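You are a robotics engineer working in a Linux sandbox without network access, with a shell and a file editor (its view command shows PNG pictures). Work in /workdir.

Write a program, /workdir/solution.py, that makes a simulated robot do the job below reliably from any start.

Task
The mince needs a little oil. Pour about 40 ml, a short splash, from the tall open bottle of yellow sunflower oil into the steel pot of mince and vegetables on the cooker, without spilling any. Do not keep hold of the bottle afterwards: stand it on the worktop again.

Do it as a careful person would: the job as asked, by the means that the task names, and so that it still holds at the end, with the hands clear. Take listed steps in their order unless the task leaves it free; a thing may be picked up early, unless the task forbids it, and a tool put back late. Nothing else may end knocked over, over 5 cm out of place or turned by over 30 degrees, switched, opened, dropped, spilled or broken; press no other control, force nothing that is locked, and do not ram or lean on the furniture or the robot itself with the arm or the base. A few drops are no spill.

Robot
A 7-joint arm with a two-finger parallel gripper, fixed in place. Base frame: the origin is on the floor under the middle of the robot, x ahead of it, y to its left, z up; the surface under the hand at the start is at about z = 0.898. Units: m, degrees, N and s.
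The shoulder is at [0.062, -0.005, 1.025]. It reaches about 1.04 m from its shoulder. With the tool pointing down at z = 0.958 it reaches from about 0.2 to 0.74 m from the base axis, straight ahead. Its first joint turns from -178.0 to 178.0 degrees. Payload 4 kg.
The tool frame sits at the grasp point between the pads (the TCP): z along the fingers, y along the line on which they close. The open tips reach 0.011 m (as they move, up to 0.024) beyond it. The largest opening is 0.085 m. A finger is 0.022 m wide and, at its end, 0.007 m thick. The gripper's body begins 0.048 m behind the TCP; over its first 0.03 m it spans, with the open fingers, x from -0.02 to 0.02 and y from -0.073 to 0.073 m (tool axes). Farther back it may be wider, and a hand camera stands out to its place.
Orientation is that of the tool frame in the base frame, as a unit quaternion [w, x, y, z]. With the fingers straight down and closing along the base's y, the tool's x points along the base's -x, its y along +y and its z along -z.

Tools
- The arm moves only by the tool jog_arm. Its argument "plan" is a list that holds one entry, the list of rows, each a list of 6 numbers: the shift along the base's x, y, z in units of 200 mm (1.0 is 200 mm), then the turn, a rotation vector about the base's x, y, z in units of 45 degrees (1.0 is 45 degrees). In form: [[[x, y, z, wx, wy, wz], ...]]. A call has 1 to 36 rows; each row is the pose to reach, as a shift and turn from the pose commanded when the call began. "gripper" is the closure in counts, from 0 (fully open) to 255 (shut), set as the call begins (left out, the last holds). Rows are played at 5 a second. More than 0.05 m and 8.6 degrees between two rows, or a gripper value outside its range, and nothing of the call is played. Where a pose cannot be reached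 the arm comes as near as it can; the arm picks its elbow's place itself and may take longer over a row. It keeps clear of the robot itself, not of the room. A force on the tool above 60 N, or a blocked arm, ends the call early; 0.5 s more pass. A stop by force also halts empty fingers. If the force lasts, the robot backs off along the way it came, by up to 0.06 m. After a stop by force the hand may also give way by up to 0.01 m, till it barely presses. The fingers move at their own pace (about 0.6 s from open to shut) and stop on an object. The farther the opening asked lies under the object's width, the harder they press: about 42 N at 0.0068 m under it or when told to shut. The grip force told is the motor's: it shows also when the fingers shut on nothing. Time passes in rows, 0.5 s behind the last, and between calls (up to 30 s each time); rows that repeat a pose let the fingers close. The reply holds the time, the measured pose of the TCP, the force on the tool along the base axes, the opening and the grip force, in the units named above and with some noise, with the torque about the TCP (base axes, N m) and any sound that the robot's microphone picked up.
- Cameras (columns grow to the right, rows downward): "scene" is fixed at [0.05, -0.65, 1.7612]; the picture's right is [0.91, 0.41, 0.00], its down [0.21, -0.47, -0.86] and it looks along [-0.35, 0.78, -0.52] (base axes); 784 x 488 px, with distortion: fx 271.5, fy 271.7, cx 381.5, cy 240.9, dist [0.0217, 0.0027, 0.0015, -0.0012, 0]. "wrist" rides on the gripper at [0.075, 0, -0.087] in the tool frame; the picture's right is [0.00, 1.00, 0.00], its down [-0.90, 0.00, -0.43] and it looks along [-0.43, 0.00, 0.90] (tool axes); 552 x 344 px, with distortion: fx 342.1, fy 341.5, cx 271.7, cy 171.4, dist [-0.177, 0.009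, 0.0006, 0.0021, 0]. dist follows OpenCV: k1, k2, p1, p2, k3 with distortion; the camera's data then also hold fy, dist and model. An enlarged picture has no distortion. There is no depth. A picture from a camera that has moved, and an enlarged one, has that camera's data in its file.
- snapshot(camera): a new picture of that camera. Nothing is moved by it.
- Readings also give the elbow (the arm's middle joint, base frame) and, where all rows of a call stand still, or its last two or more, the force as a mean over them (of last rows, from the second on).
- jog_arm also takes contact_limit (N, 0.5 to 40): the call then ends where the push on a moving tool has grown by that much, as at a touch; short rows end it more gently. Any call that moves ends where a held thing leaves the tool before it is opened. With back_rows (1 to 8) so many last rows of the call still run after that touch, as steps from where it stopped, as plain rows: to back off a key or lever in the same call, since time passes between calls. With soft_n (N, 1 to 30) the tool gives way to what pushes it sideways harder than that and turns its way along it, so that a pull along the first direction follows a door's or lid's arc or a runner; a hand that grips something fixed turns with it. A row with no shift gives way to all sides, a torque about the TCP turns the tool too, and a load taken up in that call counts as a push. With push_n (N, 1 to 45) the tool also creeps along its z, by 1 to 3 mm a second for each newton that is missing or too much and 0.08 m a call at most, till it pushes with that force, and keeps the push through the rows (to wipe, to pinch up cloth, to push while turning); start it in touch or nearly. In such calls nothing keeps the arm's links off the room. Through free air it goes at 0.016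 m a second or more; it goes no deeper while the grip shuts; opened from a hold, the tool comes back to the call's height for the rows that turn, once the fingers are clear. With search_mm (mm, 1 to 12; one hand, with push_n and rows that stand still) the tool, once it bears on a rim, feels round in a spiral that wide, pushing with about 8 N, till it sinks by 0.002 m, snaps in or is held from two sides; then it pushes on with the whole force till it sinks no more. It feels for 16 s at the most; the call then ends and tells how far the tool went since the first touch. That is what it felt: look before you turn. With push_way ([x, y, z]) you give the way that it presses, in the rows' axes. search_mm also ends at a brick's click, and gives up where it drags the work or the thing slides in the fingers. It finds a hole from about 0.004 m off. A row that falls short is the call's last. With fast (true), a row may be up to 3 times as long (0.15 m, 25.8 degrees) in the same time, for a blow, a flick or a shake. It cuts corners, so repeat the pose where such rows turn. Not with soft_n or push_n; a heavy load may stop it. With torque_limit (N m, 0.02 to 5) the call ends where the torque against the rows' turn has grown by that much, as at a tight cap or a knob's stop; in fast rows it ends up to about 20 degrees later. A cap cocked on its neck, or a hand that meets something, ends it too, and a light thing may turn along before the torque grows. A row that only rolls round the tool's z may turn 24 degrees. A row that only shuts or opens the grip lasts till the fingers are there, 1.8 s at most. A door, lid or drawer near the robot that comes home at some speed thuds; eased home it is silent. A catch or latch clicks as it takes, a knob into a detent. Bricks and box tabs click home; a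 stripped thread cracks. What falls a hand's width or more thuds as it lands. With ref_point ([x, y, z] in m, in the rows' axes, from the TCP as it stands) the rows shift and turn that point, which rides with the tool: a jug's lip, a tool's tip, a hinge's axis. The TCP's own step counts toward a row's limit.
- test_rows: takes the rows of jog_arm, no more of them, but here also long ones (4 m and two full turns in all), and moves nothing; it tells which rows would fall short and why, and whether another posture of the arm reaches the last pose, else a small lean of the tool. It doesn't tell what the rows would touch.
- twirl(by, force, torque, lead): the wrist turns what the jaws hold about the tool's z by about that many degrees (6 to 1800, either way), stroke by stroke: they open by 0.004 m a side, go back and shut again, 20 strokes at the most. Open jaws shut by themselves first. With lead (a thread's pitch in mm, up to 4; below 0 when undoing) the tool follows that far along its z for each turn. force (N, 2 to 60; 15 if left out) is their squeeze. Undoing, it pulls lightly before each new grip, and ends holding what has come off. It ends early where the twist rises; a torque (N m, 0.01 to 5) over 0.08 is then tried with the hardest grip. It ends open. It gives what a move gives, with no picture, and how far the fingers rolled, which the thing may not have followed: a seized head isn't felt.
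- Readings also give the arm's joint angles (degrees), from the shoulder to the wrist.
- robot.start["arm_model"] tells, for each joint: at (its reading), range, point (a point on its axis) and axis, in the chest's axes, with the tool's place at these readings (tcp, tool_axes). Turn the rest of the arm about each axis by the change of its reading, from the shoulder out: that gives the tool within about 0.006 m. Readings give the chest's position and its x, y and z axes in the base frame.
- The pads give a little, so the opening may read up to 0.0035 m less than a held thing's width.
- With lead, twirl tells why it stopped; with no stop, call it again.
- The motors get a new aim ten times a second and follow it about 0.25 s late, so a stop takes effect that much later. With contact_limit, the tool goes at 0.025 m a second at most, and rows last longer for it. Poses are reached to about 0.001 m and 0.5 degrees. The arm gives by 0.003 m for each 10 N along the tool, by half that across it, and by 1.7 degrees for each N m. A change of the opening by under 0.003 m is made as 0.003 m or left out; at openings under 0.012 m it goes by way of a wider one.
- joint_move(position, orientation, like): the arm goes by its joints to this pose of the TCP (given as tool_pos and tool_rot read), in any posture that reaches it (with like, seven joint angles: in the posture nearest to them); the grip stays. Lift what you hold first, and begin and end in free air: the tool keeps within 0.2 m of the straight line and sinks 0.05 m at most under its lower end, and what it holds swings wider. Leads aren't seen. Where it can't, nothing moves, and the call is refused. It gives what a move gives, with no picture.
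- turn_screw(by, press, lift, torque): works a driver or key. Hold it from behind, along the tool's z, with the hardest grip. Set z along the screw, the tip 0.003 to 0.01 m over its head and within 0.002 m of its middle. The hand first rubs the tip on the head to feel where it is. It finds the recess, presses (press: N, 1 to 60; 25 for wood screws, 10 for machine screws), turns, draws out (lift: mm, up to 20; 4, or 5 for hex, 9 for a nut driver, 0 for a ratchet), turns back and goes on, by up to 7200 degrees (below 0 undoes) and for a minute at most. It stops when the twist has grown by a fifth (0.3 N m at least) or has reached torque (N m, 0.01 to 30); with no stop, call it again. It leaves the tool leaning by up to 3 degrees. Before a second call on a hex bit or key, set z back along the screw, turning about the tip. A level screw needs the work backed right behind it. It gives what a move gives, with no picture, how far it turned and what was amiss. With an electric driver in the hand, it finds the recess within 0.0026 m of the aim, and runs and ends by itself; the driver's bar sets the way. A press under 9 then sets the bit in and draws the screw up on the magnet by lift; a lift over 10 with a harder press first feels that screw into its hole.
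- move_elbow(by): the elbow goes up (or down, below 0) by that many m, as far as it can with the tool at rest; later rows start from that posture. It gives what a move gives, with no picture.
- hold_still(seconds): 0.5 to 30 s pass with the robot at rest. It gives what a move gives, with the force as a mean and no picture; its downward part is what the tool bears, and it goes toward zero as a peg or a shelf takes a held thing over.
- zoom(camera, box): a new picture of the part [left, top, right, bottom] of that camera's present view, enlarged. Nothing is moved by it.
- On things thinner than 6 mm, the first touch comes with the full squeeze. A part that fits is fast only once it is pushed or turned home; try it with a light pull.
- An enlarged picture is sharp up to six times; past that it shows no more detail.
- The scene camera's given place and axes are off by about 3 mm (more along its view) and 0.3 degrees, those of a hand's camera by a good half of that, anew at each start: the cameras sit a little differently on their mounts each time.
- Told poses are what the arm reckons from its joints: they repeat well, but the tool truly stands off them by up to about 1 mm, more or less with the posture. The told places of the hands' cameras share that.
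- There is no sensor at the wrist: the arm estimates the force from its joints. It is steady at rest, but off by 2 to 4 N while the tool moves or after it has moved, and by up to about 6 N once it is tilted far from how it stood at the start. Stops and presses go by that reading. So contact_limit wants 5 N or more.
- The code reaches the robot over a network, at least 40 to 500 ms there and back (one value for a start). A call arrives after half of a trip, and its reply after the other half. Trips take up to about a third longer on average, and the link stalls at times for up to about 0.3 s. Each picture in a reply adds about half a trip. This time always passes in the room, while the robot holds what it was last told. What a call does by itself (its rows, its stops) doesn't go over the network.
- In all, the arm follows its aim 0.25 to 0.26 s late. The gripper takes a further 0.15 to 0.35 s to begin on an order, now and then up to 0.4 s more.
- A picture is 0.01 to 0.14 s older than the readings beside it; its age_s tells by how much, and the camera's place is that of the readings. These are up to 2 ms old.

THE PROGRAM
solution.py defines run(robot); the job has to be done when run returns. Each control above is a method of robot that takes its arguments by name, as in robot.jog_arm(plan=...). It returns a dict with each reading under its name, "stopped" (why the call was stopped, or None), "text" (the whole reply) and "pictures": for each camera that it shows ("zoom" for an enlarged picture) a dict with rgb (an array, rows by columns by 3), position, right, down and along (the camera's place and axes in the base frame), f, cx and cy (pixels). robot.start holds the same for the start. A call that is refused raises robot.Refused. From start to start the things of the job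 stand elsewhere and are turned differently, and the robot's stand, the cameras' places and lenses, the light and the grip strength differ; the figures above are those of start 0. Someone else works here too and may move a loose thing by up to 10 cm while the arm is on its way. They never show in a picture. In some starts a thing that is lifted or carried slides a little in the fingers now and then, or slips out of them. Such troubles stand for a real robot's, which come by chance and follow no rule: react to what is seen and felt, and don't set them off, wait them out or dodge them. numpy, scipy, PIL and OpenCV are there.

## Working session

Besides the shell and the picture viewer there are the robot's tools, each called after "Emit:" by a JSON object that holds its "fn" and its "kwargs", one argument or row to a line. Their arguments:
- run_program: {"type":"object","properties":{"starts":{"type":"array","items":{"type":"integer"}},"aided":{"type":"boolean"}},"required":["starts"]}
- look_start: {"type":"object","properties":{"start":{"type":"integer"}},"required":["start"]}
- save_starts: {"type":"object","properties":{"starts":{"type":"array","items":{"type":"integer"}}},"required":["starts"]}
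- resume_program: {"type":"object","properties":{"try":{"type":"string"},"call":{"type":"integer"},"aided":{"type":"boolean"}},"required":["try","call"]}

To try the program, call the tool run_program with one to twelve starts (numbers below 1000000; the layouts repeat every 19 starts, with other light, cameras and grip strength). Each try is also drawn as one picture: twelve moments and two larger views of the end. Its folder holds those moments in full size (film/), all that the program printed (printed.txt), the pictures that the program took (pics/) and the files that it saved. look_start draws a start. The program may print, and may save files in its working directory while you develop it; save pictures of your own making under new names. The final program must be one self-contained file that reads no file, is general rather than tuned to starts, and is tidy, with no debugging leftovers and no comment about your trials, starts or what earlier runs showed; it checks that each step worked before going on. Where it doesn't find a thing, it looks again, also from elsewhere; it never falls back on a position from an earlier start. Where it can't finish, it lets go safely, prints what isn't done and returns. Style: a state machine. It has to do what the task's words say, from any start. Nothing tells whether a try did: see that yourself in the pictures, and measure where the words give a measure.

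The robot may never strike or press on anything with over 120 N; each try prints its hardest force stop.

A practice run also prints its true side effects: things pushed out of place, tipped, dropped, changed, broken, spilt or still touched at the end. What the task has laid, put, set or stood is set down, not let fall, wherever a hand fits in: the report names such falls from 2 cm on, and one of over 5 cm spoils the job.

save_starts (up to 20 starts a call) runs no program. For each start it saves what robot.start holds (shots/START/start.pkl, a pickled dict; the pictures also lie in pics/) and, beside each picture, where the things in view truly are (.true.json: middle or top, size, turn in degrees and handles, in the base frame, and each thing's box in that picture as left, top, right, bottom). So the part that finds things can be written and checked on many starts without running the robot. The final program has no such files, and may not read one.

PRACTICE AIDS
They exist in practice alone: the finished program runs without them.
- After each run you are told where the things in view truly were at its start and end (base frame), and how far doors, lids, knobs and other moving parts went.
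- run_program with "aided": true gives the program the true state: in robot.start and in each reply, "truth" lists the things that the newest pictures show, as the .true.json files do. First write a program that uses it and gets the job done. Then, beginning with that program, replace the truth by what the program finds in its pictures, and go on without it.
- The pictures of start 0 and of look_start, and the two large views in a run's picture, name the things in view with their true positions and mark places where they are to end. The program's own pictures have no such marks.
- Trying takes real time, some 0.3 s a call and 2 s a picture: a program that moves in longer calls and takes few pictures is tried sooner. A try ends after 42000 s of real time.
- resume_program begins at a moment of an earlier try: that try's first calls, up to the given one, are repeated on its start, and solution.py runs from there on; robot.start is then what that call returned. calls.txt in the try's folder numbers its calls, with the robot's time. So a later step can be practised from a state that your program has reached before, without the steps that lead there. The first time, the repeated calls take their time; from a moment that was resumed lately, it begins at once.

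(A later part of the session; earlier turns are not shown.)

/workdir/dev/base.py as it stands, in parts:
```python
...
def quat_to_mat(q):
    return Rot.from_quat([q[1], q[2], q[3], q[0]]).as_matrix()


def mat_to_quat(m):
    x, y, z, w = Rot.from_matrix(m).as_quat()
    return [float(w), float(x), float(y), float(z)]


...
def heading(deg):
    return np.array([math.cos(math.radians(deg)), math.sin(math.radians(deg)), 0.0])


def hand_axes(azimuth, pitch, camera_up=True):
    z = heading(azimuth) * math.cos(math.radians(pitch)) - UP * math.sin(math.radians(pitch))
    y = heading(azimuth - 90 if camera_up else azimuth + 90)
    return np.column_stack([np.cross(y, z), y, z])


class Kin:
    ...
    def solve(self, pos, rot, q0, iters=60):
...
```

View /workdir/runs/002_start7/film.png

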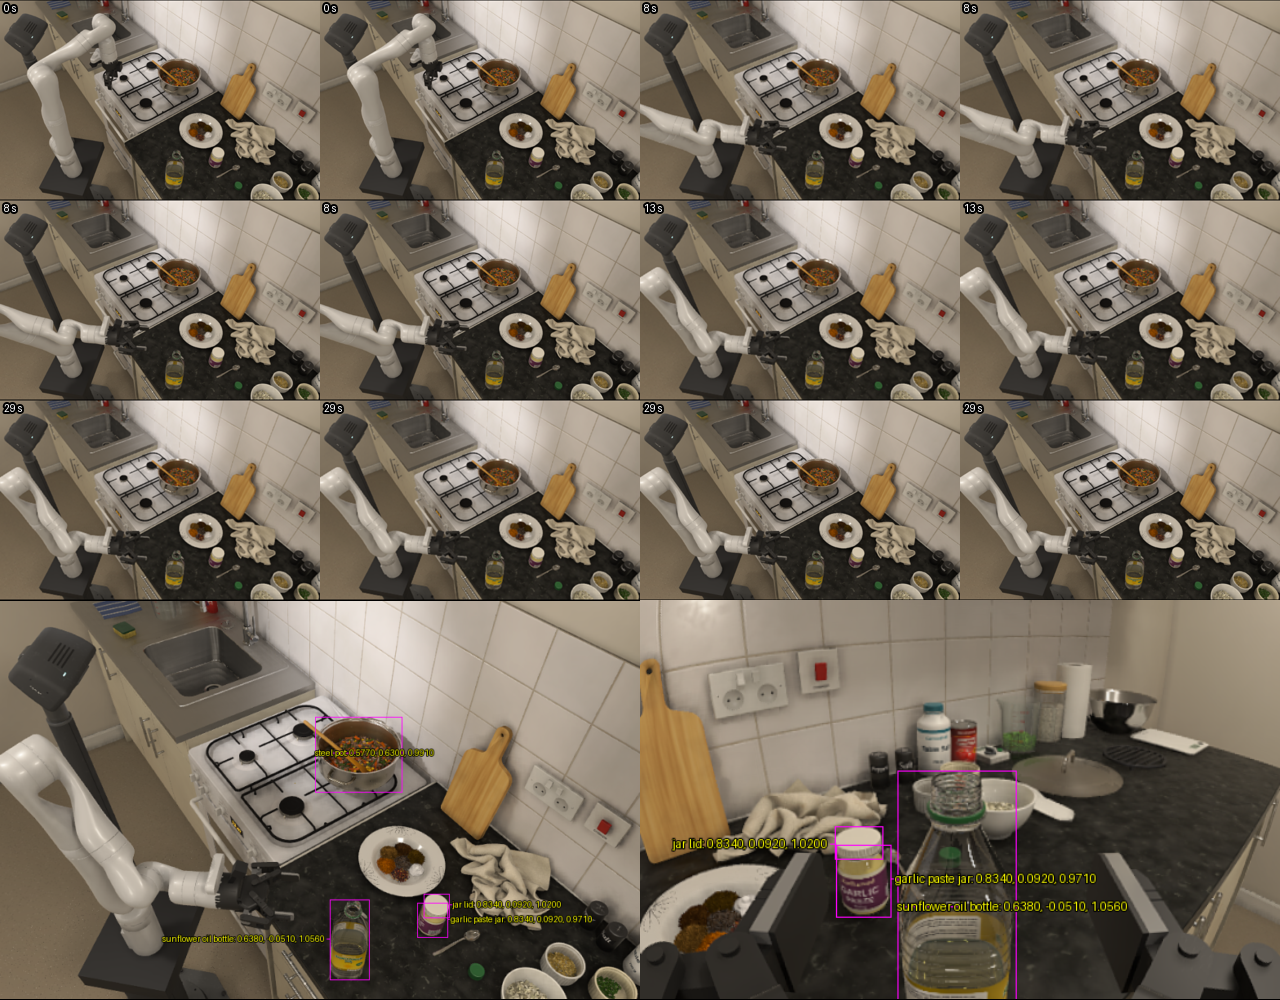

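```bash
cd /workdir/runs/002_start7/pics; python3 -c "
import cv2,numpy as np
cv2.imwrite('/workdir/v.png',cv2.resize(np.vstack([cv2.imread(f'00{i}_zoom.png') for i in (6,7)]),None,fx=2,fy=2,interpolation=cv2.INTER_CUBIC))"
```

```text
(no output)
```

View /workdir/v.png

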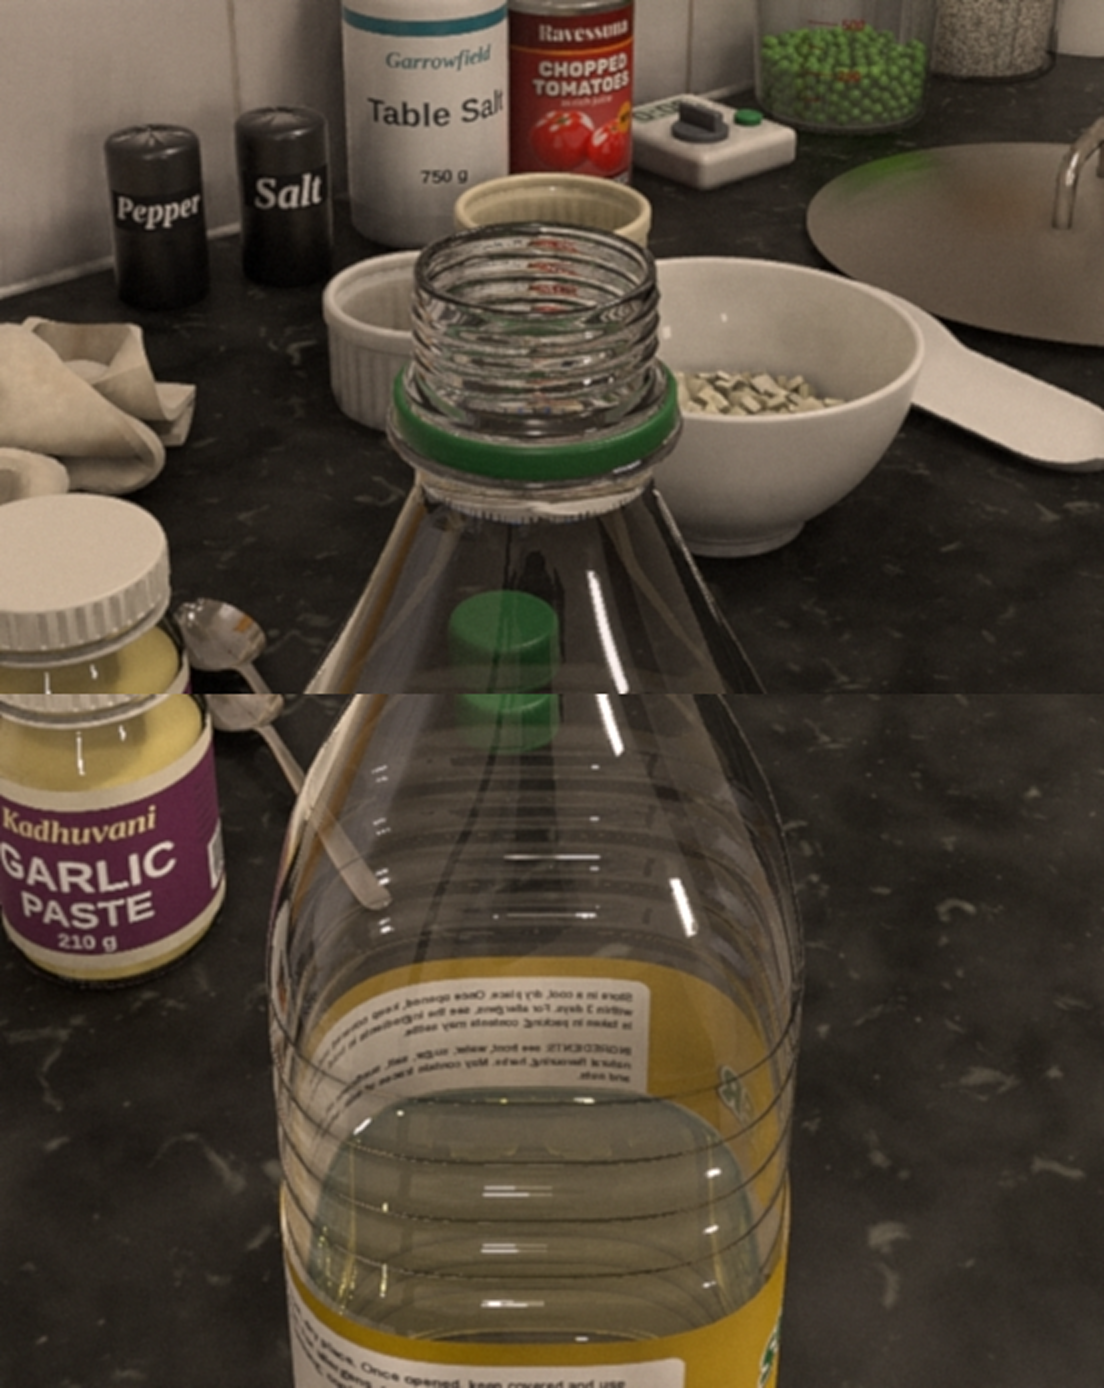

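```bash
cd /workdir/dev; cat > lay.py <<'E'
import pickle, json, numpy as np
L={}
for s in range(19):
    th={}
    for c in('scene','wrist'):
        for t in json.load(open(f'/workdir/shots/{s}/pics/000_{c}.true.json'))['things']: th[t['name']]=t
    L[s]=dict(b=np.array(th['sunflower oil bottle']['centre']),yaw=th['sunflower oil bottle']['yaw'],pot=np.array(th['steel pot']['centre']),start=pickle.load(open(f'/workdir/shots/{s}/start.pkl','rb')))
U=np.array([.7071,-.7071,0]);V=np.array([.7071,.7071,0])
if __name__=='__main__':
    for s,l in L.items():
        d=l['b']-l['pot']; az=np.degrees(np.arctan2(l['b'][1],l['b'][0]-.06))
        print(s,'rel u,v %.3f %.3f'%(d@U,d@V),'r %.3f'%np.hypot(l['b'][0]-.06,l['b'][1]),'az %.0f'%az,'flats',(l['yaw']+45)%90-45)
E
python3 lay.py
cat > ws.py <<'E'
from base import *; from lay import L
k=Kin(L[0]['start'])
rng=np.random.default_rng(0)
def sols(p,R,n=12):
    out=[]
    for i in range(n):
        q0=np.array([rng.uniform(-90,90),rng.uniform(-20,70),rng.uniform(-60,60),rng.uniform(60,140),rng.uniform(-170,170),rng.uniform(-100,100),rng.uniform(-170,170)])
        q=k.solve(p,R,q0,40)
        if q is not None: out.append(q)
    return out
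for r in (0.41,0.46,0.51,0.6,0.7,0.78):
  print('r',r)
  for pitch in (0,15,30,45,60):
    row=[]
    for az in (-90,-75,-60,-45,-30,-15,0,15,30,45,60,75,90):
        R=hand_axes(az,pitch); ok=[]
        for back in (0,0.07):
            p=np.array([r,0,1.03])-heading(az)*back
            w=p-R[:,2]*0.3095
            d=np.linalg.norm(w-[0.06,0,1.025])
            ok.append(d)
        row.append('%.2f/%.2f'%tuple(ok))
    print('  pitch',pitch,' '.join(row[6:]))
E
python3 ws.py
```

```text
0 rel u,v 0.334 -0.479 r 0.454 az -6 flats -2.0
1 rel u,v 0.250 -0.389 r 0.432 az 14 flats -5.0
2 rel u,v 0.342 -0.446 r 0.448 az -9 flats 13.0
3 rel u,v 0.397 -0.486 r 0.459 az -8 flats -24.0
4 rel u,v 0.417 -0.417 r 0.486 az -8 flats 21.0
5 rel u,v 0.368 -0.466 r 0.413 az 1 flats 5.0
6 rel u,v 0.516 -0.379 r 0.659 az -10 flats -33.0
7 rel u,v 0.525 -0.438 r 0.580 az -5 flats 5.0
8 rel u,v 0.448 -0.480 r 0.533 az -7 flats 19.0
9 rel u,v 0.523 -0.387 r 0.660 az -10 flats -31.0
10 rel u,v 0.455 -0.467 r 0.517 az -10 flats 10.0
11 rel u,v 0.588 -0.389 r 0.714 az -14 flats -44.0
12 rel u,v 0.308 -0.319 r 0.566 az 16 flats -27.0
13 rel u,v 0.358 -0.474 r 0.507 az -3 flats -18.0
14 rel u,v 0.228 -0.458 r 0.362 az 12 flats -32.0
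15 rel u,v 0.550 -0.481 r 0.591 az -17 flats 14.0
16 rel u,v 0.556 -0.461 r 0.606 az -15 flats 16.0
17 rel u,v 0.342 -0.404 r 0.509 az -0 flats 10.0
18 rel u,v 0.437 -0.485 r 0.492 az -11 flats -37.0
r 0.41
  pitch 0 0.04/0.03 0.10/0.10 0.18/0.19 0.26/0.28 0.33/0.37 0.40/0.44 0.47/0.52
  pitch 15 0.10/0.09 0.13/0.13 0.19/0.21 0.27/0.29 0.34/0.37 0.41/0.45 0.47/0.52
  pitch 30 0.18/0.16 0.20/0.18 0.24/0.24 0.30/0.31 0.36/0.38 0.41/0.45 0.47/0.51
  pitch 45 0.26/0.23 0.27/0.25 0.30/0.28 0.33/0.34 0.38/0.39 0.43/0.45 0.47/0.51
  pitch 60 0.34/0.30 0.34/0.31 0.36/0.33 0.38/0.37 0.41/0.41 0.44/0.45 0.47/0.50
r 0.46
  pitch 0 0.09/0.02 0.13/0.10 0.20/0.20 0.28/0.30 0.36/0.39 0.44/0.47 0.51/0.55
  pitch 15 0.13/0.09 0.16/0.14 0.22/0.22 0.30/0.31 0.37/0.39 0.44/0.48 0.51/0.55
  pitch 30 0.21/0.17 0.22/0.20 0.27/0.26 0.33/0.33 0.39/0.41 0.45/0.48 0.51/0.55
  pitch 45 0.29/0.25 0.30/0.27 0.33/0.31 0.37/0.36 0.41/0.42 0.46/0.48 0.51/0.54
  pitch 60 0.37/0.32 0.37/0.33 0.39/0.36 0.41/0.40 0.44/0.44 0.48/0.49 0.51/0.53
r 0.51
  pitch 0 0.14/0.07 0.17/0.13 0.24/0.23 0.32/0.32 0.40/0.42 0.48/0.51 0.55/0.59
  pitch 15 0.17/0.12 0.20/0.16 0.26/0.24 0.33/0.33 0.41/0.42 0.48/0.51 0.55/0.59
  pitch 30 0.24/0.20 0.26/0.22 0.30/0.28 0.36/0.36 0.42/0.44 0.49/0.51 0.55/0.59
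  pitch 45 0.32/0.28 0.33/0.29 0.36/0.33 0.40/0.39 0.45/0.45 0.50/0.52 0.55/0.58
  pitch 60 0.40/0.35 0.41/0.36 0.42/0.39 0.45/0.43 0.48/0.48 0.51/0.52 0.55/0.57
r 0.6
  pitch 0 0.23/0.16 0.25/0.20 0.31/0.28 0.39/0.38 0.47/0.48 0.55/0.57 0.62/0.66
  pitch 15 0.26/0.19 0.28/0.22 0.33/0.30 0.40/0.39 0.48/0.49 0.55/0.58 0.62/0.66
  pitch 30 0.32/0.26 0.33/0.28 0.37/0.34 0.43/0.42 0.49/0.50 0.56/0.58 0.62/0.66
  pitch 45 0.39/0.34 0.40/0.35 0.43/0.39 0.47/0.45 0.52/0.52 0.57/0.59 0.62/0.65
  pitch 60 0.47/0.42 0.48/0.43 0.50/0.45 0.52/0.49 0.55/0.54 0.59/0.59 0.62/0.65
r 0.7
  pitch 0 0.33/0.26 0.35/0.29 0.40/0.36 0.47/0.46 0.55/0.56 0.63/0.65 0.71/0.74
  pitch 15 0.35/0.28 0.37/0.31 0.42/0.38 0.49/0.47 0.56/0.56 0.64/0.66 0.71/0.74
  pitch 30 0.40/0.34 0.42/0.36 0.46/0.42 0.51/0.49 0.58/0.58 0.65/0.66 0.71/0.74
  pitch 45 0.48/0.42 0.49/0.43 0.51/0.47 0.56/0.53 0.61/0.60 0.66/0.67 0.71/0.74
  pitch 60 0.56/0.50 0.56/0.51 0.58/0.53 0.61/0.58 0.64/0.63 0.68/0.68 0.71/0.73
r 0.78
  pitch 0 0.41/0.34 0.43/0.37 0.48/0.43 0.55/0.53 0.63/0.62 0.71/0.72 0.78/0.81
  pitch 15 0.43/0.36 0.45/0.39 0.49/0.45 0.56/0.53 0.63/0.63 0.71/0.72 0.78/0.81
  pitch 30 0.48/0.41 0.49/0.43 0.53/0.49 0.59/0.56 0.65/0.64 0.72/0.73 0.78/0.81
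  pitch 45 0.55/0.49 0.56/0.50 0.59/0.54 0.63/0.60 0.68/0.67 0.73/0.74 0.79/0.81
  pitch 60 0.63/0.57 0.63/0.58 0.65/0.60 0.68/0.64 0.71/0.69 0.75/0.75 0.79/0.80
```

```bash
cd /workdir/dev; cat > mv.py <<'E'

def pose(r): return np.array(r["tool_pos"]), quat_to_mat(r["tool_rot"])

class Arm:
    def __init__(self, robot):
        self.robot = robot; self.r = robot.start
    def do(self, name, **kw):
        r = getattr(self.robot, name)(**kw)
        if "tool_pos" in r: self.r = r
        if r["stopped"]: print("STOPPED", r["text"])
        for k in r:
            if k.startswith("out of reach") or "sound" in k or "heard" in k: print(k, r[k])
        return r
    def line(self, pos=None, rot=None, speed=0.12, spin=25, **kw):
        p0, R0 = pose(self.r)
        pos = p0 if pos is None else np.asarray(pos); rot = R0 if rot is None else rot
        d = pos - p0; w = np.degrees(Rot.from_matrix(rot @ R0.T).as_rotvec())
        n = max(2, math.ceil(5 * 1.57 * max(np.linalg.norm(d) / speed, np.linalg.norm(w) / spin)))
        n = min(n, 36)
        s = (1 - np.cos(np.pi * np.arange(1, n + 1) / n)) / 2
        rows = [list(np.r_[d * t / 0.2, w * t / 45]) for t in s]
        return self.do("jog_arm", plan=[rows], **kw)
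    def grip(self, c, n=3):
        return self.do("jog_arm", plan=[[[0] * 6] * n], gripper=c)
    def show(self, tag=""):
        r = self.r
        b = [t for t in r.get("truth", []) if "bottle" in t["name"]]
        print(tag, "t", r["time_s"], r["tool_pos"], "F", r.get("mean force", r["wrist_force"]), "T", r["wrist_torque"], "w", r["width"], r["grasp_force"], "q", r["joint angles"], [(t["centre"], t["yaw"], t["tilt"]) for t in b])
E
cat > e2.py <<'E'

def run(robot):
    s = robot.start; a = Arm(robot)
    b = [t for t in s["truth"] if "bottle" in t["name"]][0]
    c = np.array(b["centre"]); yaw = b["yaw"]
    az = yaw % 90
    R = hand_axes(az, 0)
    p = c - heading(az) * 0.2; p[2] = 1.25
    a.do("joint_move", position=list(p), orientation=mat_to_quat(R), like=[40,40,0,100,-60,-70,0]); a.show()
    p[2] = 1.10
    a.line(p); a.show()
    robot.snapshot(camera="wrist")
    robot.zoom(camera="wrist", box=[150,0,400,156])
    robot.zoom(camera="wrist", box=[150,140,400,296])
    p[2] = 1.0
    a.line(p); a.show()
    robot.snapshot(camera="wrist")
    robot.zoom(camera="wrist", box=[150,0,400,156])
    robot.zoom(camera="wrist", box=[150,140,400,296])
    p[2] = 1.01
    a.line(p)
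    p[:2] = c[:2]
    a.line(p - heading(az) * 0.07); a.show()
    robot.snapshot(camera="wrist")
    a.line(p - heading(az) * 0.002, speed=0.04); a.show()
    robot.snapshot(camera="wrist"); robot.snapshot(camera="scene")
    for z in (1.01, 0.98, 1.03, 1.05, 1.07, 1.09, 1.11, 1.13):
        p[2] = z
        a.line(p - heading(az) * 0.002, speed=0.04)
        for g in ((10, 20, 30, 40) if z == 1.01 else (40,)):
            a.grip(g, 5); a.show(f"z {z} g {g}")
        a.grip(0, 4)
    robot.snapshot(camera="scene")
    a.line(p - heading(az) * 0.1); a.show()
E
cat base.py mv.py e2.py > ../solution.py
```

```text
(no output)
```

Emit:
{"fn": "run_program", "kwargs": {
  "starts": [11],
  "aided": true
}}

```text
start 11: the program ran to its end; ended at 79 s after 44 calls; force stops 0; side effects: none; picture: runs/003_start11/film.png
truly, at the start (base frame, m): sunflower oil bottle middle [0.754, -0.167, 1.056], turned 46.0 degrees; steel pot middle [0.613, 0.524, 0.991], turned -105.0 degrees; medium burner cap middle [0.432, 0.335, 0.919], turned -45.0 degrees; back right burner knob middle [0.331, 0.197, 0.828], turned to 0.0 degrees (shut 0.0, open 170.0); pan support middle [0.521, 0.419, 0.918], turned -45.0 degrees; front right burner knob middle [0.384, 0.144, 0.828], turned to 0.0 degrees (shut 0.0, open 170.0)
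truly, at the end (base frame, m): sunflower oil bottle middle [0.757, -0.164, 1.056], turned 46.0 degrees; steel pot middle [0.613, 0.524, 0.991], turned -105.0 degrees; jar lid middle [0.87, -0.014, 1.02], turned -85.0 degrees; garlic paste jar middle [0.87, -0.014, 0.971], turned -85.0 degrees; lid middle [0.983, -0.12, 0.929], turned -45.0 degrees; teaspoon middle [0.937, -0.053, 0.927], turned 35.0 degrees; onion bowl middle [1.089, -0.19, 0.957], turned -45.0 degrees
truly, parts that move: back right burner knob turns from 0 (shut) to 170 (open) degrees: 0 at the start, 0 to 0 on the way, 0 at the end; front right burner knob turns from 0 (shut) to 170 (open) degrees: 0 at the start, 0 to 0 on the way, 0 at the end; top drawer slides from 0 (shut) to 475 (open) mm: 0 at the start, 0 to 0 on the way, 0 at the end; second drawer slides from 0 (shut) to 475 (open) mm: 0 at the start, 0 to 0 on the way, 0 at the end
[-37.7, 63.5, 3.7, 66.6, 84.5, -88.5, -49.9] [([0.754, -0.167, 1.056], 46.0, 0)]
STOPPED time_s: 33.3
tool_pos: [0.7522, -0.1688, 1.0091]
tool_rot: [-0.276, 0.651, 0.276, 0.651]
wrist_force: [-5.9, 0.1, 0.7]
mean force: [-6.16, -0.9, 0.82]
wrist_torque: [-0.23, 0.31, -0.71]
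width: 0.0784
grasp_force: 0.1
joint angles: [-37.8, 63.6, 3.6, 66.5, 84.5, -88.6, -50.0]
elbow: [0.3551, -0.235, 1.212]
joints allow a turn about the tool's z of: [120.0, -220.0]
chest position: [-0.0001, -0.0001, 1.0248]
chest axes: [[1.0, 0.0, 0.0], [0.0, 1.0, 0.0], [0.0, 0.0, 1.0]]
stopped in row 5: the held thing left the tool; the commanded pose is now the measured one
z 1.01 g 30 t 33.3 [0.7522, -0.1688, 1.0091] F [-6.16, -0.9, 0.82] T [-0.23, 0.31, -0.71] w 0.0784 0.1 q [-37.8, 63.6, 3.6, 66.5, 84.5, -88.6, -50.0] [([0.755, -0.166, 1.056], 46.0, 0)]
z 1.01 g 40 t 35.0 [0.7522, -0.1691, 1.0095] F [-5.4, -0.4, 0.58] T [-0.18, 0.29, -0.61] w 0.074 11.7 q [-37.8, 63.6, 3.6, 66.5, 84.5, -88.7, -50.0] [([0.755, -0.166, 1.056], 46.0, 0)]
z 0.98 g 40 t 40.7 [0.7526, -0.1682, 0.9795] F [-4.49, -1.47, 0.1] T [-0.09, 0.34, -0.38] w 0.074 11.9 q [-37.8, 66.6, 3.5, 66.1, 84.3, -88.7, -47.4] [([0.756, -0.165, 1.056], 46.0, 0)]
z 1.03 g 40 t 47.3 [0.7527, -0.1686, 1.0306] F [-6.71, -2.4, 0.33] T [-0.26, 0.29, -0.57] w 0.0744 12.1 q [-37.8, 61.7, 3.4, 66.5, 84.6, -88.5, -51.8] [([0.756, -0.165, 1.057], 46.0, 0)]
z 1.05 g 40 t 53.1 [0.7524, -0.1683, 1.0497] F [-5.09, -1.04, 2.56] T [-0.31, 0.53, -0.56] w 0.074 13.6 q [-37.8, 59.8, 3.5, 66.8, 84.7, -88.2, -53.4] [([0.756, -0.164, 1.057], 46.0, 0)]
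z 1.07 g 40 t 58.6 [0.752, -0.1692, 1.0706] F [-6.12, -0.02, 1.33] T [-0.16, 0.35, -0.74] w 0.074 14.0 q [-37.9, 58.1, 3.5, 66.4, 84.8, -88.1, -55.6] [([0.757, -0.164, 1.057], 46.0, 0)]
z 1.09 g 40 t 64.4 [0.7523, -0.168, 1.09] F [-4.51, -1.56, -0.17] T [-0.24, 0.25, -0.69] w 0.0748 12.5 q [-37.8, 56.5, 3.6, 65.4, 85.3, -88.2, -57.9] [([0.757, -0.163, 1.057], 46.0, 0)]
z 1.11 g 40 t 69.8 [0.7521, -0.1688, 1.1095] F [-5.01, -2.0, 0.0] T [-0.14, 0.21, -0.48] w 0.074 14.1 q [-37.8, 55.1, 3.6, 64.6, 85.4, -88.1, -60.2] [([0.757, -0.164, 1.057], 46.0, 0)]
z 1.13 g 40 t 75.3 [0.7528, -0.1681, 1.1299] F [-4.24, -1.31, 1.04] T [-0.23, 0.47, -0.39] w 0.072 0.2 q [-37.7, 53.6, 3.6, 63.7, 85.5, -87.9, -62.6] [([0.757, -0.164, 1.056], 46.0, 0)]
 t 79.4 [0.6851, -0.2393, 1.1297] F [-5.3, -0.9, 0.6] T [-0.26, 0.43, -0.58] w 0.0848 0.1 q [-46.1, 53.7, 5.2, 63.7, 88.7, -96.7, -62.5] [([0.757, -0.164, 1.056], 46.0, 0)]
```

```bash
cd /workdir/runs/003_start11; head -c 2500 printed.txt; ls pics; cd pics; python3 -c "
import cv2,numpy as np,glob
fs=sorted(glob.glob('*zoom.png'))
ims=[cv2.imread(f) for f in fs]
cv2.imwrite('/workdir/v.png',cv2.resize(np.hstack([np.vstack(ims[:2]),np.vstack(ims[2:])]),None,fx=1.6,fy=1.6,interpolation=cv2.INTER_CUBIC))
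fs=sorted(glob.glob('*wrist.png'))[1:]
ims=[cv2.imread(f) for f in fs]
cv2.imwrite('/workdir/v2.png',cv2.resize(np.hstack([np.vstack(ims[:2]),np.vstack(ims[2:])]),None,fx=1.3,fy=1.3,interpolation=cv2.INTER_CUBIC))
"
```

```text
 t 13.7 [0.6153, -0.3113, 1.2501] F [-5.8, 0.7, 1.0] T [-0.3, 0.39, -0.81] w 0.0852 0.0 q [-52.1, 49.9, 14.5, 49.1, 81.6, -108.8, -81.6] [([0.754, -0.167, 1.056], 46.0, 0)]
 t 16.4 [0.6149, -0.3103, 1.0995] F [-6.2, 1.6, 2.1] T [-0.41, 0.55, -0.9] w 0.0852 0.0 q [-54.2, 57.5, 7.6, 61.2, 91.3, -105.5, -60.4] [([0.754, -0.167, 1.056], 46.0, 0)]
 t 19.0 [0.6146, -0.3108, 1.0] F [-5.8, -1.0, 1.7] T [-0.29, 0.56, -0.46] w 0.0852 0.0 q [-54.0, 66.1, 8.2, 62.4, 92.5, -104.9, -50.4] [([0.754, -0.167, 1.056], 46.0, 0)]
 t 23.1 [0.7061, -0.2177, 1.0103] F [-6.2, -1.2, 0.2] T [-0.29, 0.35, -0.69] w 0.0852 0.1 q [-43.2, 63.3, 5.3, 66.9, 87.4, -94.3, -49.7] [([0.754, -0.167, 1.056], 46.0, 0)]
 t 26.8 [0.7528, -0.1685, 1.0102] F [-6.1, -1.4, 1.1] T [-0.29, 0.38, -0.69] w 0.0852 0.1 q [-37.7, 63.5, 3.7, 66.5, 84.5, -88.5, -50.0] [([0.754, -0.167, 1.056], 46.0, 0)]
z 1.01 g 10 t 29.9 [0.7526, -0.1688, 1.0101] F [-5.99, -1.49, 1.01] T [-0.29, 0.39, -0.67] w 0.082 0.0 q [-37.7, 63.5, 3.7, 66.5, 84.5, -88.5, -50.0] [([0.754, -0.167, 1.056], 46.0, 0)]
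z 1.01 g 20 t 31.6 [0.7525, -0.1686, 1.0101] F [-6.78, -0.95, 0.64] T [-0.21, 0.35, -0.68] w 0.0784 1.5 q [-37.7, 63.5, 3.7, 66.6, 84.5, -88.5, -49.9] [([0.754, -0.167, 1.056], 46.0, 0)]
STOPPED time_s: 33.3
tool_pos: [0.7522, -0.1688, 1.0091]
tool_rot: [-0.276, 0.651, 0.276, 0.651]
wrist_force: [-5.9, 0.1, 0.7]
mean force: [-6.16, -0.9, 0.82]
wrist_torque: [-0.23, 0.31, -0.71]
width: 0.0784
grasp_force: 0.1
joint angles: [-37.8, 63.6, 3.6, 66.5, 84.5, -88.6, -50.0]
elbow: [0.3551, -0.235, 1.212]
joints allow a turn about the tool's z of: [120.0, -220.0]
chest position: [-0.0001, -0.0001, 1.0248]
chest axes: [[1.0, 0.0, 0.0], [0.0, 1.0, 0.0], [0.0, 0.0, 1.0]]
stopped in row 5: the held thing left the tool; the commanded pose is now the measured one
z 1.01 g 30 t 33.3 [0.7522, -0.1688, 1.0091] F [-6.16, -0.9, 0.82] T [-0.23, 0.31, -0.71] w 0.0784 0.1 q [-37.8, 63.6, 3.6, 66.5, 84.5, -88.6, -50.0] [([0.755, -0.166, 1.056], 46.0, 0)]
z 1.01 g 40 t 35.0 [0.7522, -0.1691, 1.0095] F [-5.4, -0.4, 0.58] T [-0.18, 0.29, -0.61] w 0.074 11.7 q [-37.8, 63.6, 3.6, 66.5, 84.5, -88.7, -50.0] [([0.755, -0.166, 1.056], 46.0, 0)]
z 0.98 g 40 t 40.7 [0.7526, -0.1682, 0.9795] F [-4.49, -1.47, 0.1] T [-0.09, 0.34, -0.38] w 0.074 11.9 q [-37.8, 66.6, 3.5, 66.1, 84.3, -88.7, -47.4] [([0.756, -0.165, 1.056], 46.0, 0)]
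z 1.03 g 40 t 47.3 [0.7527, -0.1686, 1.0306] F [-6.71, -2.4, 0.33] T [-0.26, 0.29, -0.57] w 0.0744 12.1 q [-37.8, 61.7, 3.4, 66.5, 84.6,000_scene.json
000_scene.png
000_wrist.json
000_wrist.png
004_wrist.json
004_wrist.png
005_zoom.json
005_zoom.png
006_zoom.json
006_zoom.png
009_wrist.json
009_wrist.png
010_zoom.json
010_zoom.png
011_zoom.json
011_zoom.png
014_wrist.json
014_wrist.png
017_wrist.json
017_wrist.png
018_scene.json
018_scene.png
054_scene.json
054_scene.png
```

View /workdir/v.png

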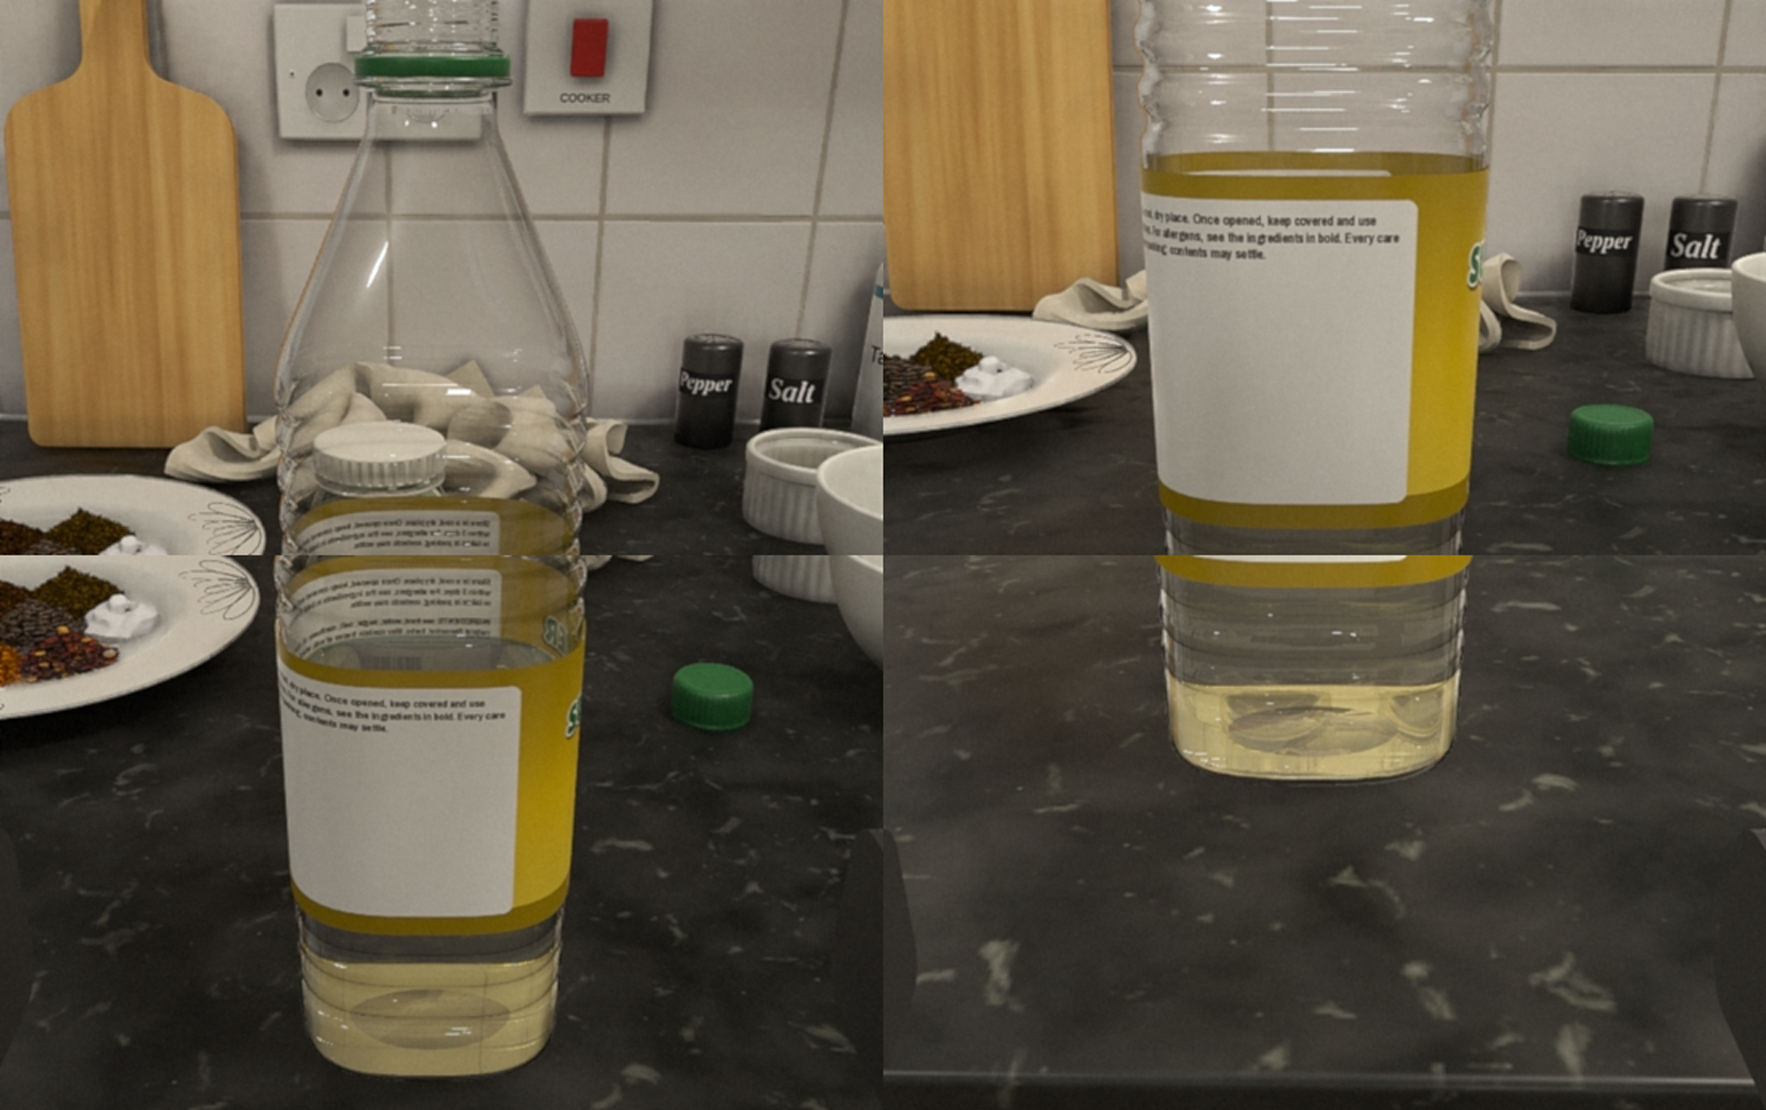

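View /workdir/v2.png

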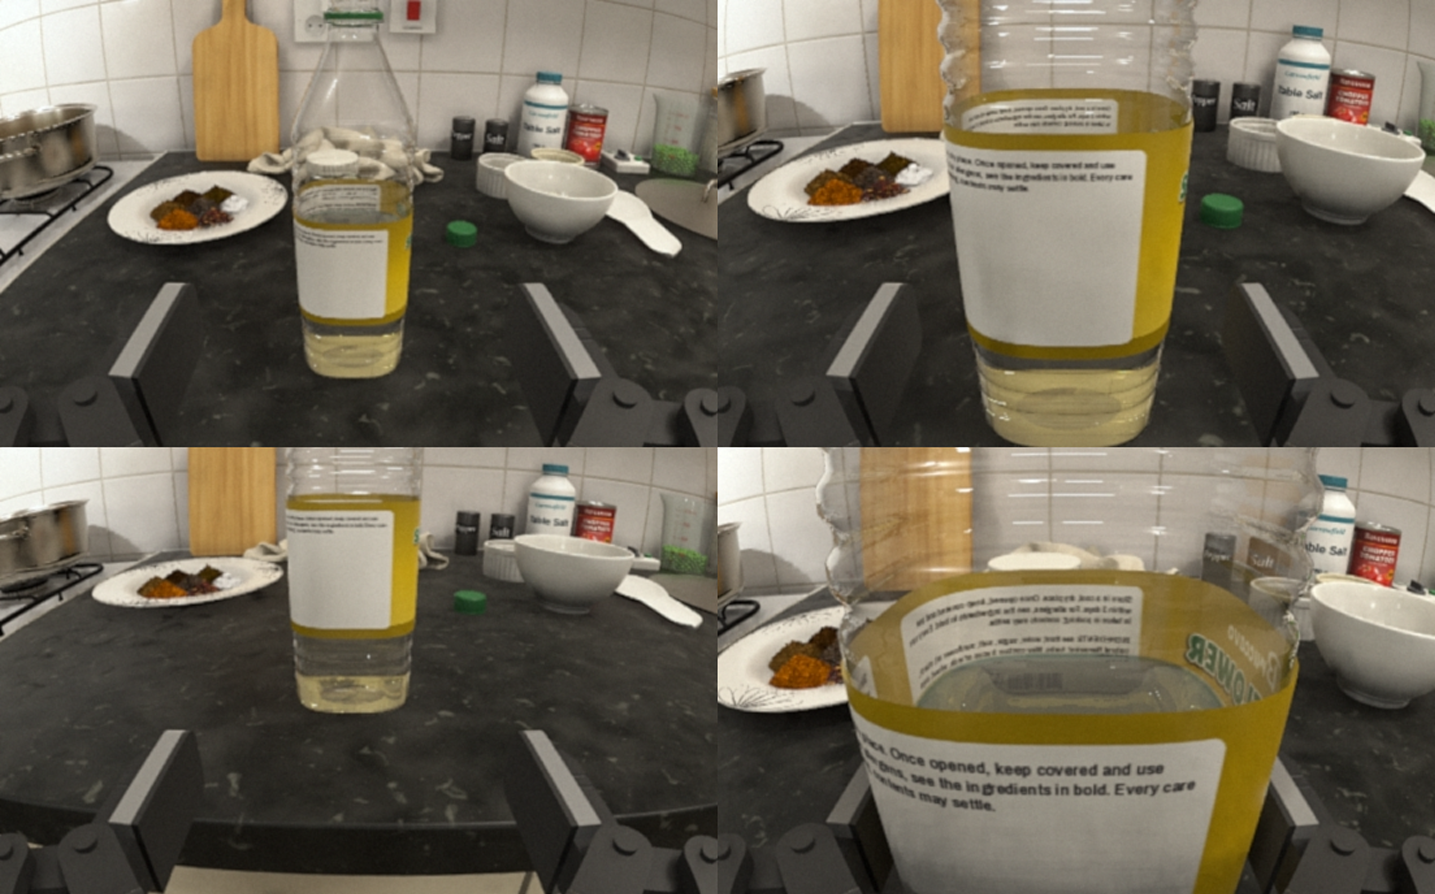

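```bash
cd /workdir/dev; cat > e3.py <<'E'

def bot(a):
    b = [t for t in a.r["truth"] if "bottle" in t["name"]][0]
    return np.array(b["centre"]), b["yaw"]
def run(robot):
    s = robot.start; a = Arm(robot)
    c, yaw = bot(a)
    az = yaw % 90
    R = hand_axes(az, 0)
    p = c - heading(az) * 0.12; p[2] = 1.25
    a.do("joint_move", position=list(p), orientation=mat_to_quat(R), like=[-40,40,0,70,80,-90,-50]); a.show()
    p[2] = 1.025
    a.line(p)
    for off in (0, -10, -20, -30, -45):
        c, yaw = bot(a); c[2] = 1.025
        az = yaw % 90 + off
        a.line(c - heading(az) * 0.08, hand_axes(az, 0)); a.show(f"off {off} before")
        a.line(c - heading(az) * 0.03, speed=0.04); a.show(f"off {off} half")
        a.line(c + heading(az) * 0.003, speed=0.03); a.show(f"off {off} in")
        a.grip(40, 5); a.show(f"off {off} grip")
        a.grip(0, 5); a.show(f"off {off} open")
        a.line(c - heading(az) * 0.08, speed=0.05)
    a.show("end")
E
cat base.py mv.py e3.py > ../solution.py
```

```text
(no output)
```

Emit:
{"fn": "run_program", "kwargs": {
  "starts": [11],
  "aided": true
}}

```text
start 11: the program ran to its end; ended at 87 s after 32 calls; force stops 0; side effects: none; picture: runs/004_start11/film.png
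truly, at the start (base frame, m): sunflower oil bottle middle [0.754, -0.167, 1.056], turned 46.0 degrees; steel pot middle [0.613, 0.524, 0.991], turned -105.0 degrees; medium burner cap middle [0.432, 0.335, 0.919], turned -45.0 degrees; back right burner knob middle [0.331, 0.197, 0.828], turned to 0.0 degrees (shut 0.0, open 170.0); pan support middle [0.521, 0.419, 0.918], turned -45.0 degrees; front right burner knob middle [0.384, 0.144, 0.828], turned to 0.0 degrees (shut 0.0, open 170.0)
truly, at the end (base frame, m): sunflower oil bottle middle [0.773, -0.16, 1.056], turned 39.0 degrees; steel pot middle [0.613, 0.524, 0.991], turned -105.0 degrees; jar lid middle [0.87, -0.014, 1.02], turned -85.0 degrees; garlic paste jar middle [0.87, -0.014, 0.971], turned -85.0 degrees; top drawer middle [0.741, 0.006, 0.789], slid to 0.0 (shut 0.0, open 0.475); teaspoon middle [0.937, -0.053, 0.927], turned 35.0 degrees; lid middle [0.983, -0.12, 0.929], turned -45.0 degrees; spice plate middle [0.785, 0.17, 0.933], turned -45.0 degrees; onion bowl middle [1.089, -0.19, 0.957], turned -45.0 degrees; second drawer middle [0.741, 0.006, 0.643], slid to 0.0 (shut 0.0, open 0.475)
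truly, parts that move: back right burner knob turns from 0 (shut) to 170 (open) degrees: 0 at the start, 0 to 0 on the way, 0 at the end; front right burner knob turns from 0 (shut) to 170 (open) degrees: 0 at the start, 0 to 0 on the way, 0 at the end; top drawer slides from 0 (shut) to 475 (open) mm: 0 at the start, 0 to 0 on the way, 0 at the end; second drawer slides from 0 (shut) to 475 (open) mm: 0 at the start, 0 to 0 on the way, 0 at the end
 q [-42.2, 52.4, -12.3, 94.8, 66.1, -65.4, -25.5] [([0.758, -0.164, 1.056], 42.0, 0)]
off -20 grip t 52.9 [0.7588, -0.1634, 1.0253] F [-6.73, -1.4, 2.89] T [-0.46, 0.8, -0.2] w 0.0764 25.1 q [-42.3, 52.4, -12.4, 94.8, 66.1, -65.6, -25.3] [([0.759, -0.163, 1.057], 41.0, 0)]
off -20 open t 54.9 [0.7588, -0.1633, 1.0253] F [-6.24, -1.31, 2.29] T [-0.32, 0.61, -0.13] w 0.0852 0.1 q [-42.3, 52.4, -12.4, 94.8, 66.1, -65.5, -25.3] [([0.759, -0.163, 1.056], 41.0, 0)]
off -30 before t 59.8 [0.6802, -0.1775, 1.0242] F [-6.4, -2.2, 0.6] T [-0.25, 0.28, 0.02] w 0.0852 0.1 q [-46.0, 46.0, -12.7, 116.4, 51.1, -71.2, -8.2] [([0.759, -0.163, 1.056], 41.0, 0)]
off -30 half t 62.5 [0.73, -0.1688, 1.025] F [-6.1, -1.3, 0.9] T [-0.28, 0.36, -0.17] w 0.0852 0.0 q [-41.7, 48.0, -14.0, 109.3, 47.7, -66.2, -9.8] [([0.759, -0.163, 1.056], 41.0, 0)]
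off -30 in t 64.9 [0.7611, -0.1628, 1.0258] F [-7.5, -0.9, 1.5] T [-0.37, 0.28, -0.13] w 0.0852 0.5 q [-39.1, 49.5, -14.6, 104.5, 46.0, -62.9, -10.8] [([0.77, -0.16, 1.057], 40.0, 0)]
off -30 grip t 67.5 [0.7615, -0.1627, 1.0262] F [-6.94, -0.77, 2.66] T [-0.25, 0.17, -0.18] w 0.0776 26.2 q [-39.0, 49.6, -14.6, 104.4, 45.9, -63.1, -10.7] [([0.773, -0.16, 1.057], 39.0, 0)]
off -30 open t 69.5 [0.7615, -0.1626, 1.0253] F [-6.3, -0.9, 1.68] T [-0.26, 0.33, -0.03] w 0.0852 0.1 q [-39.0, 49.7, -14.6, 104.4, 45.9, -63.2, -10.6] [([0.772, -0.16, 1.056], 39.0, 0)]
off -45 before t 74.6 [0.6924, -0.1515, 1.025] F [-6.5, -1.1, 0.4] T [-0.05, 0.35, 0.15] w 0.0852 0.1 q [-32.4, 44.7, -16.7, 125.8, 14.3, -76.9, 8.6] [([0.772, -0.16, 1.056], 39.0, 0)]
off -45 half t 77.3 [0.7423, -0.1575, 1.0246] F [-6.7, -0.6, 1.3] T [-0.21, 0.36, 0.14] w 0.0852 0.0 q [-30.3, 46.7, -16.7, 116.6, 13.2, -70.0, 7.7] [([0.772, -0.16, 1.056], 39.0, 0)]
off -45 in t 79.7 [0.7749, -0.1603, 1.0248] F [-5.9, -1.6, 1.2] T [-0.26, 0.41, 0.18] w 0.0852 0.1 q [-28.8, 48.3, -16.6, 110.3, 12.4, -65.6, 7.3] [([0.772, -0.16, 1.056], 39.0, 0)]
off -45 grip t 81.7 [0.7747, -0.1602, 1.0267] F [-6.0, -1.82, 2.13] T [-0.27, 0.19, 0.26] w 0.0756 22.9 q [-28.8, 48.0, -16.6, 110.3, 12.3, -65.3, 7.3] [([0.774, -0.16, 1.057], 39.0, 0)]
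off -45 open t 83.8 [0.7748, -0.1601, 1.0258] F [-5.94, -1.79, 1.74] T [-0.32, 0.25, 0.22] w 0.0852 0.1 q [-28.8, 48.1, -16.6, 110.3, 12.3, -65.4, 7.3] [([0.773, -0.16, 1.056], 39.0, 0)]
end t 87.0 [0.6927, -0.1515, 1.0245] F [-5.1, -1.3, -0.3] T [-0.15, 0.13, 0.21] w 0.0852 0.1 q [-31.9, 44.6, -16.0, 125.7, 14.3, -76.9, 8.2] [([0.773, -0.16, 1.056], 39.0, 0)]
```

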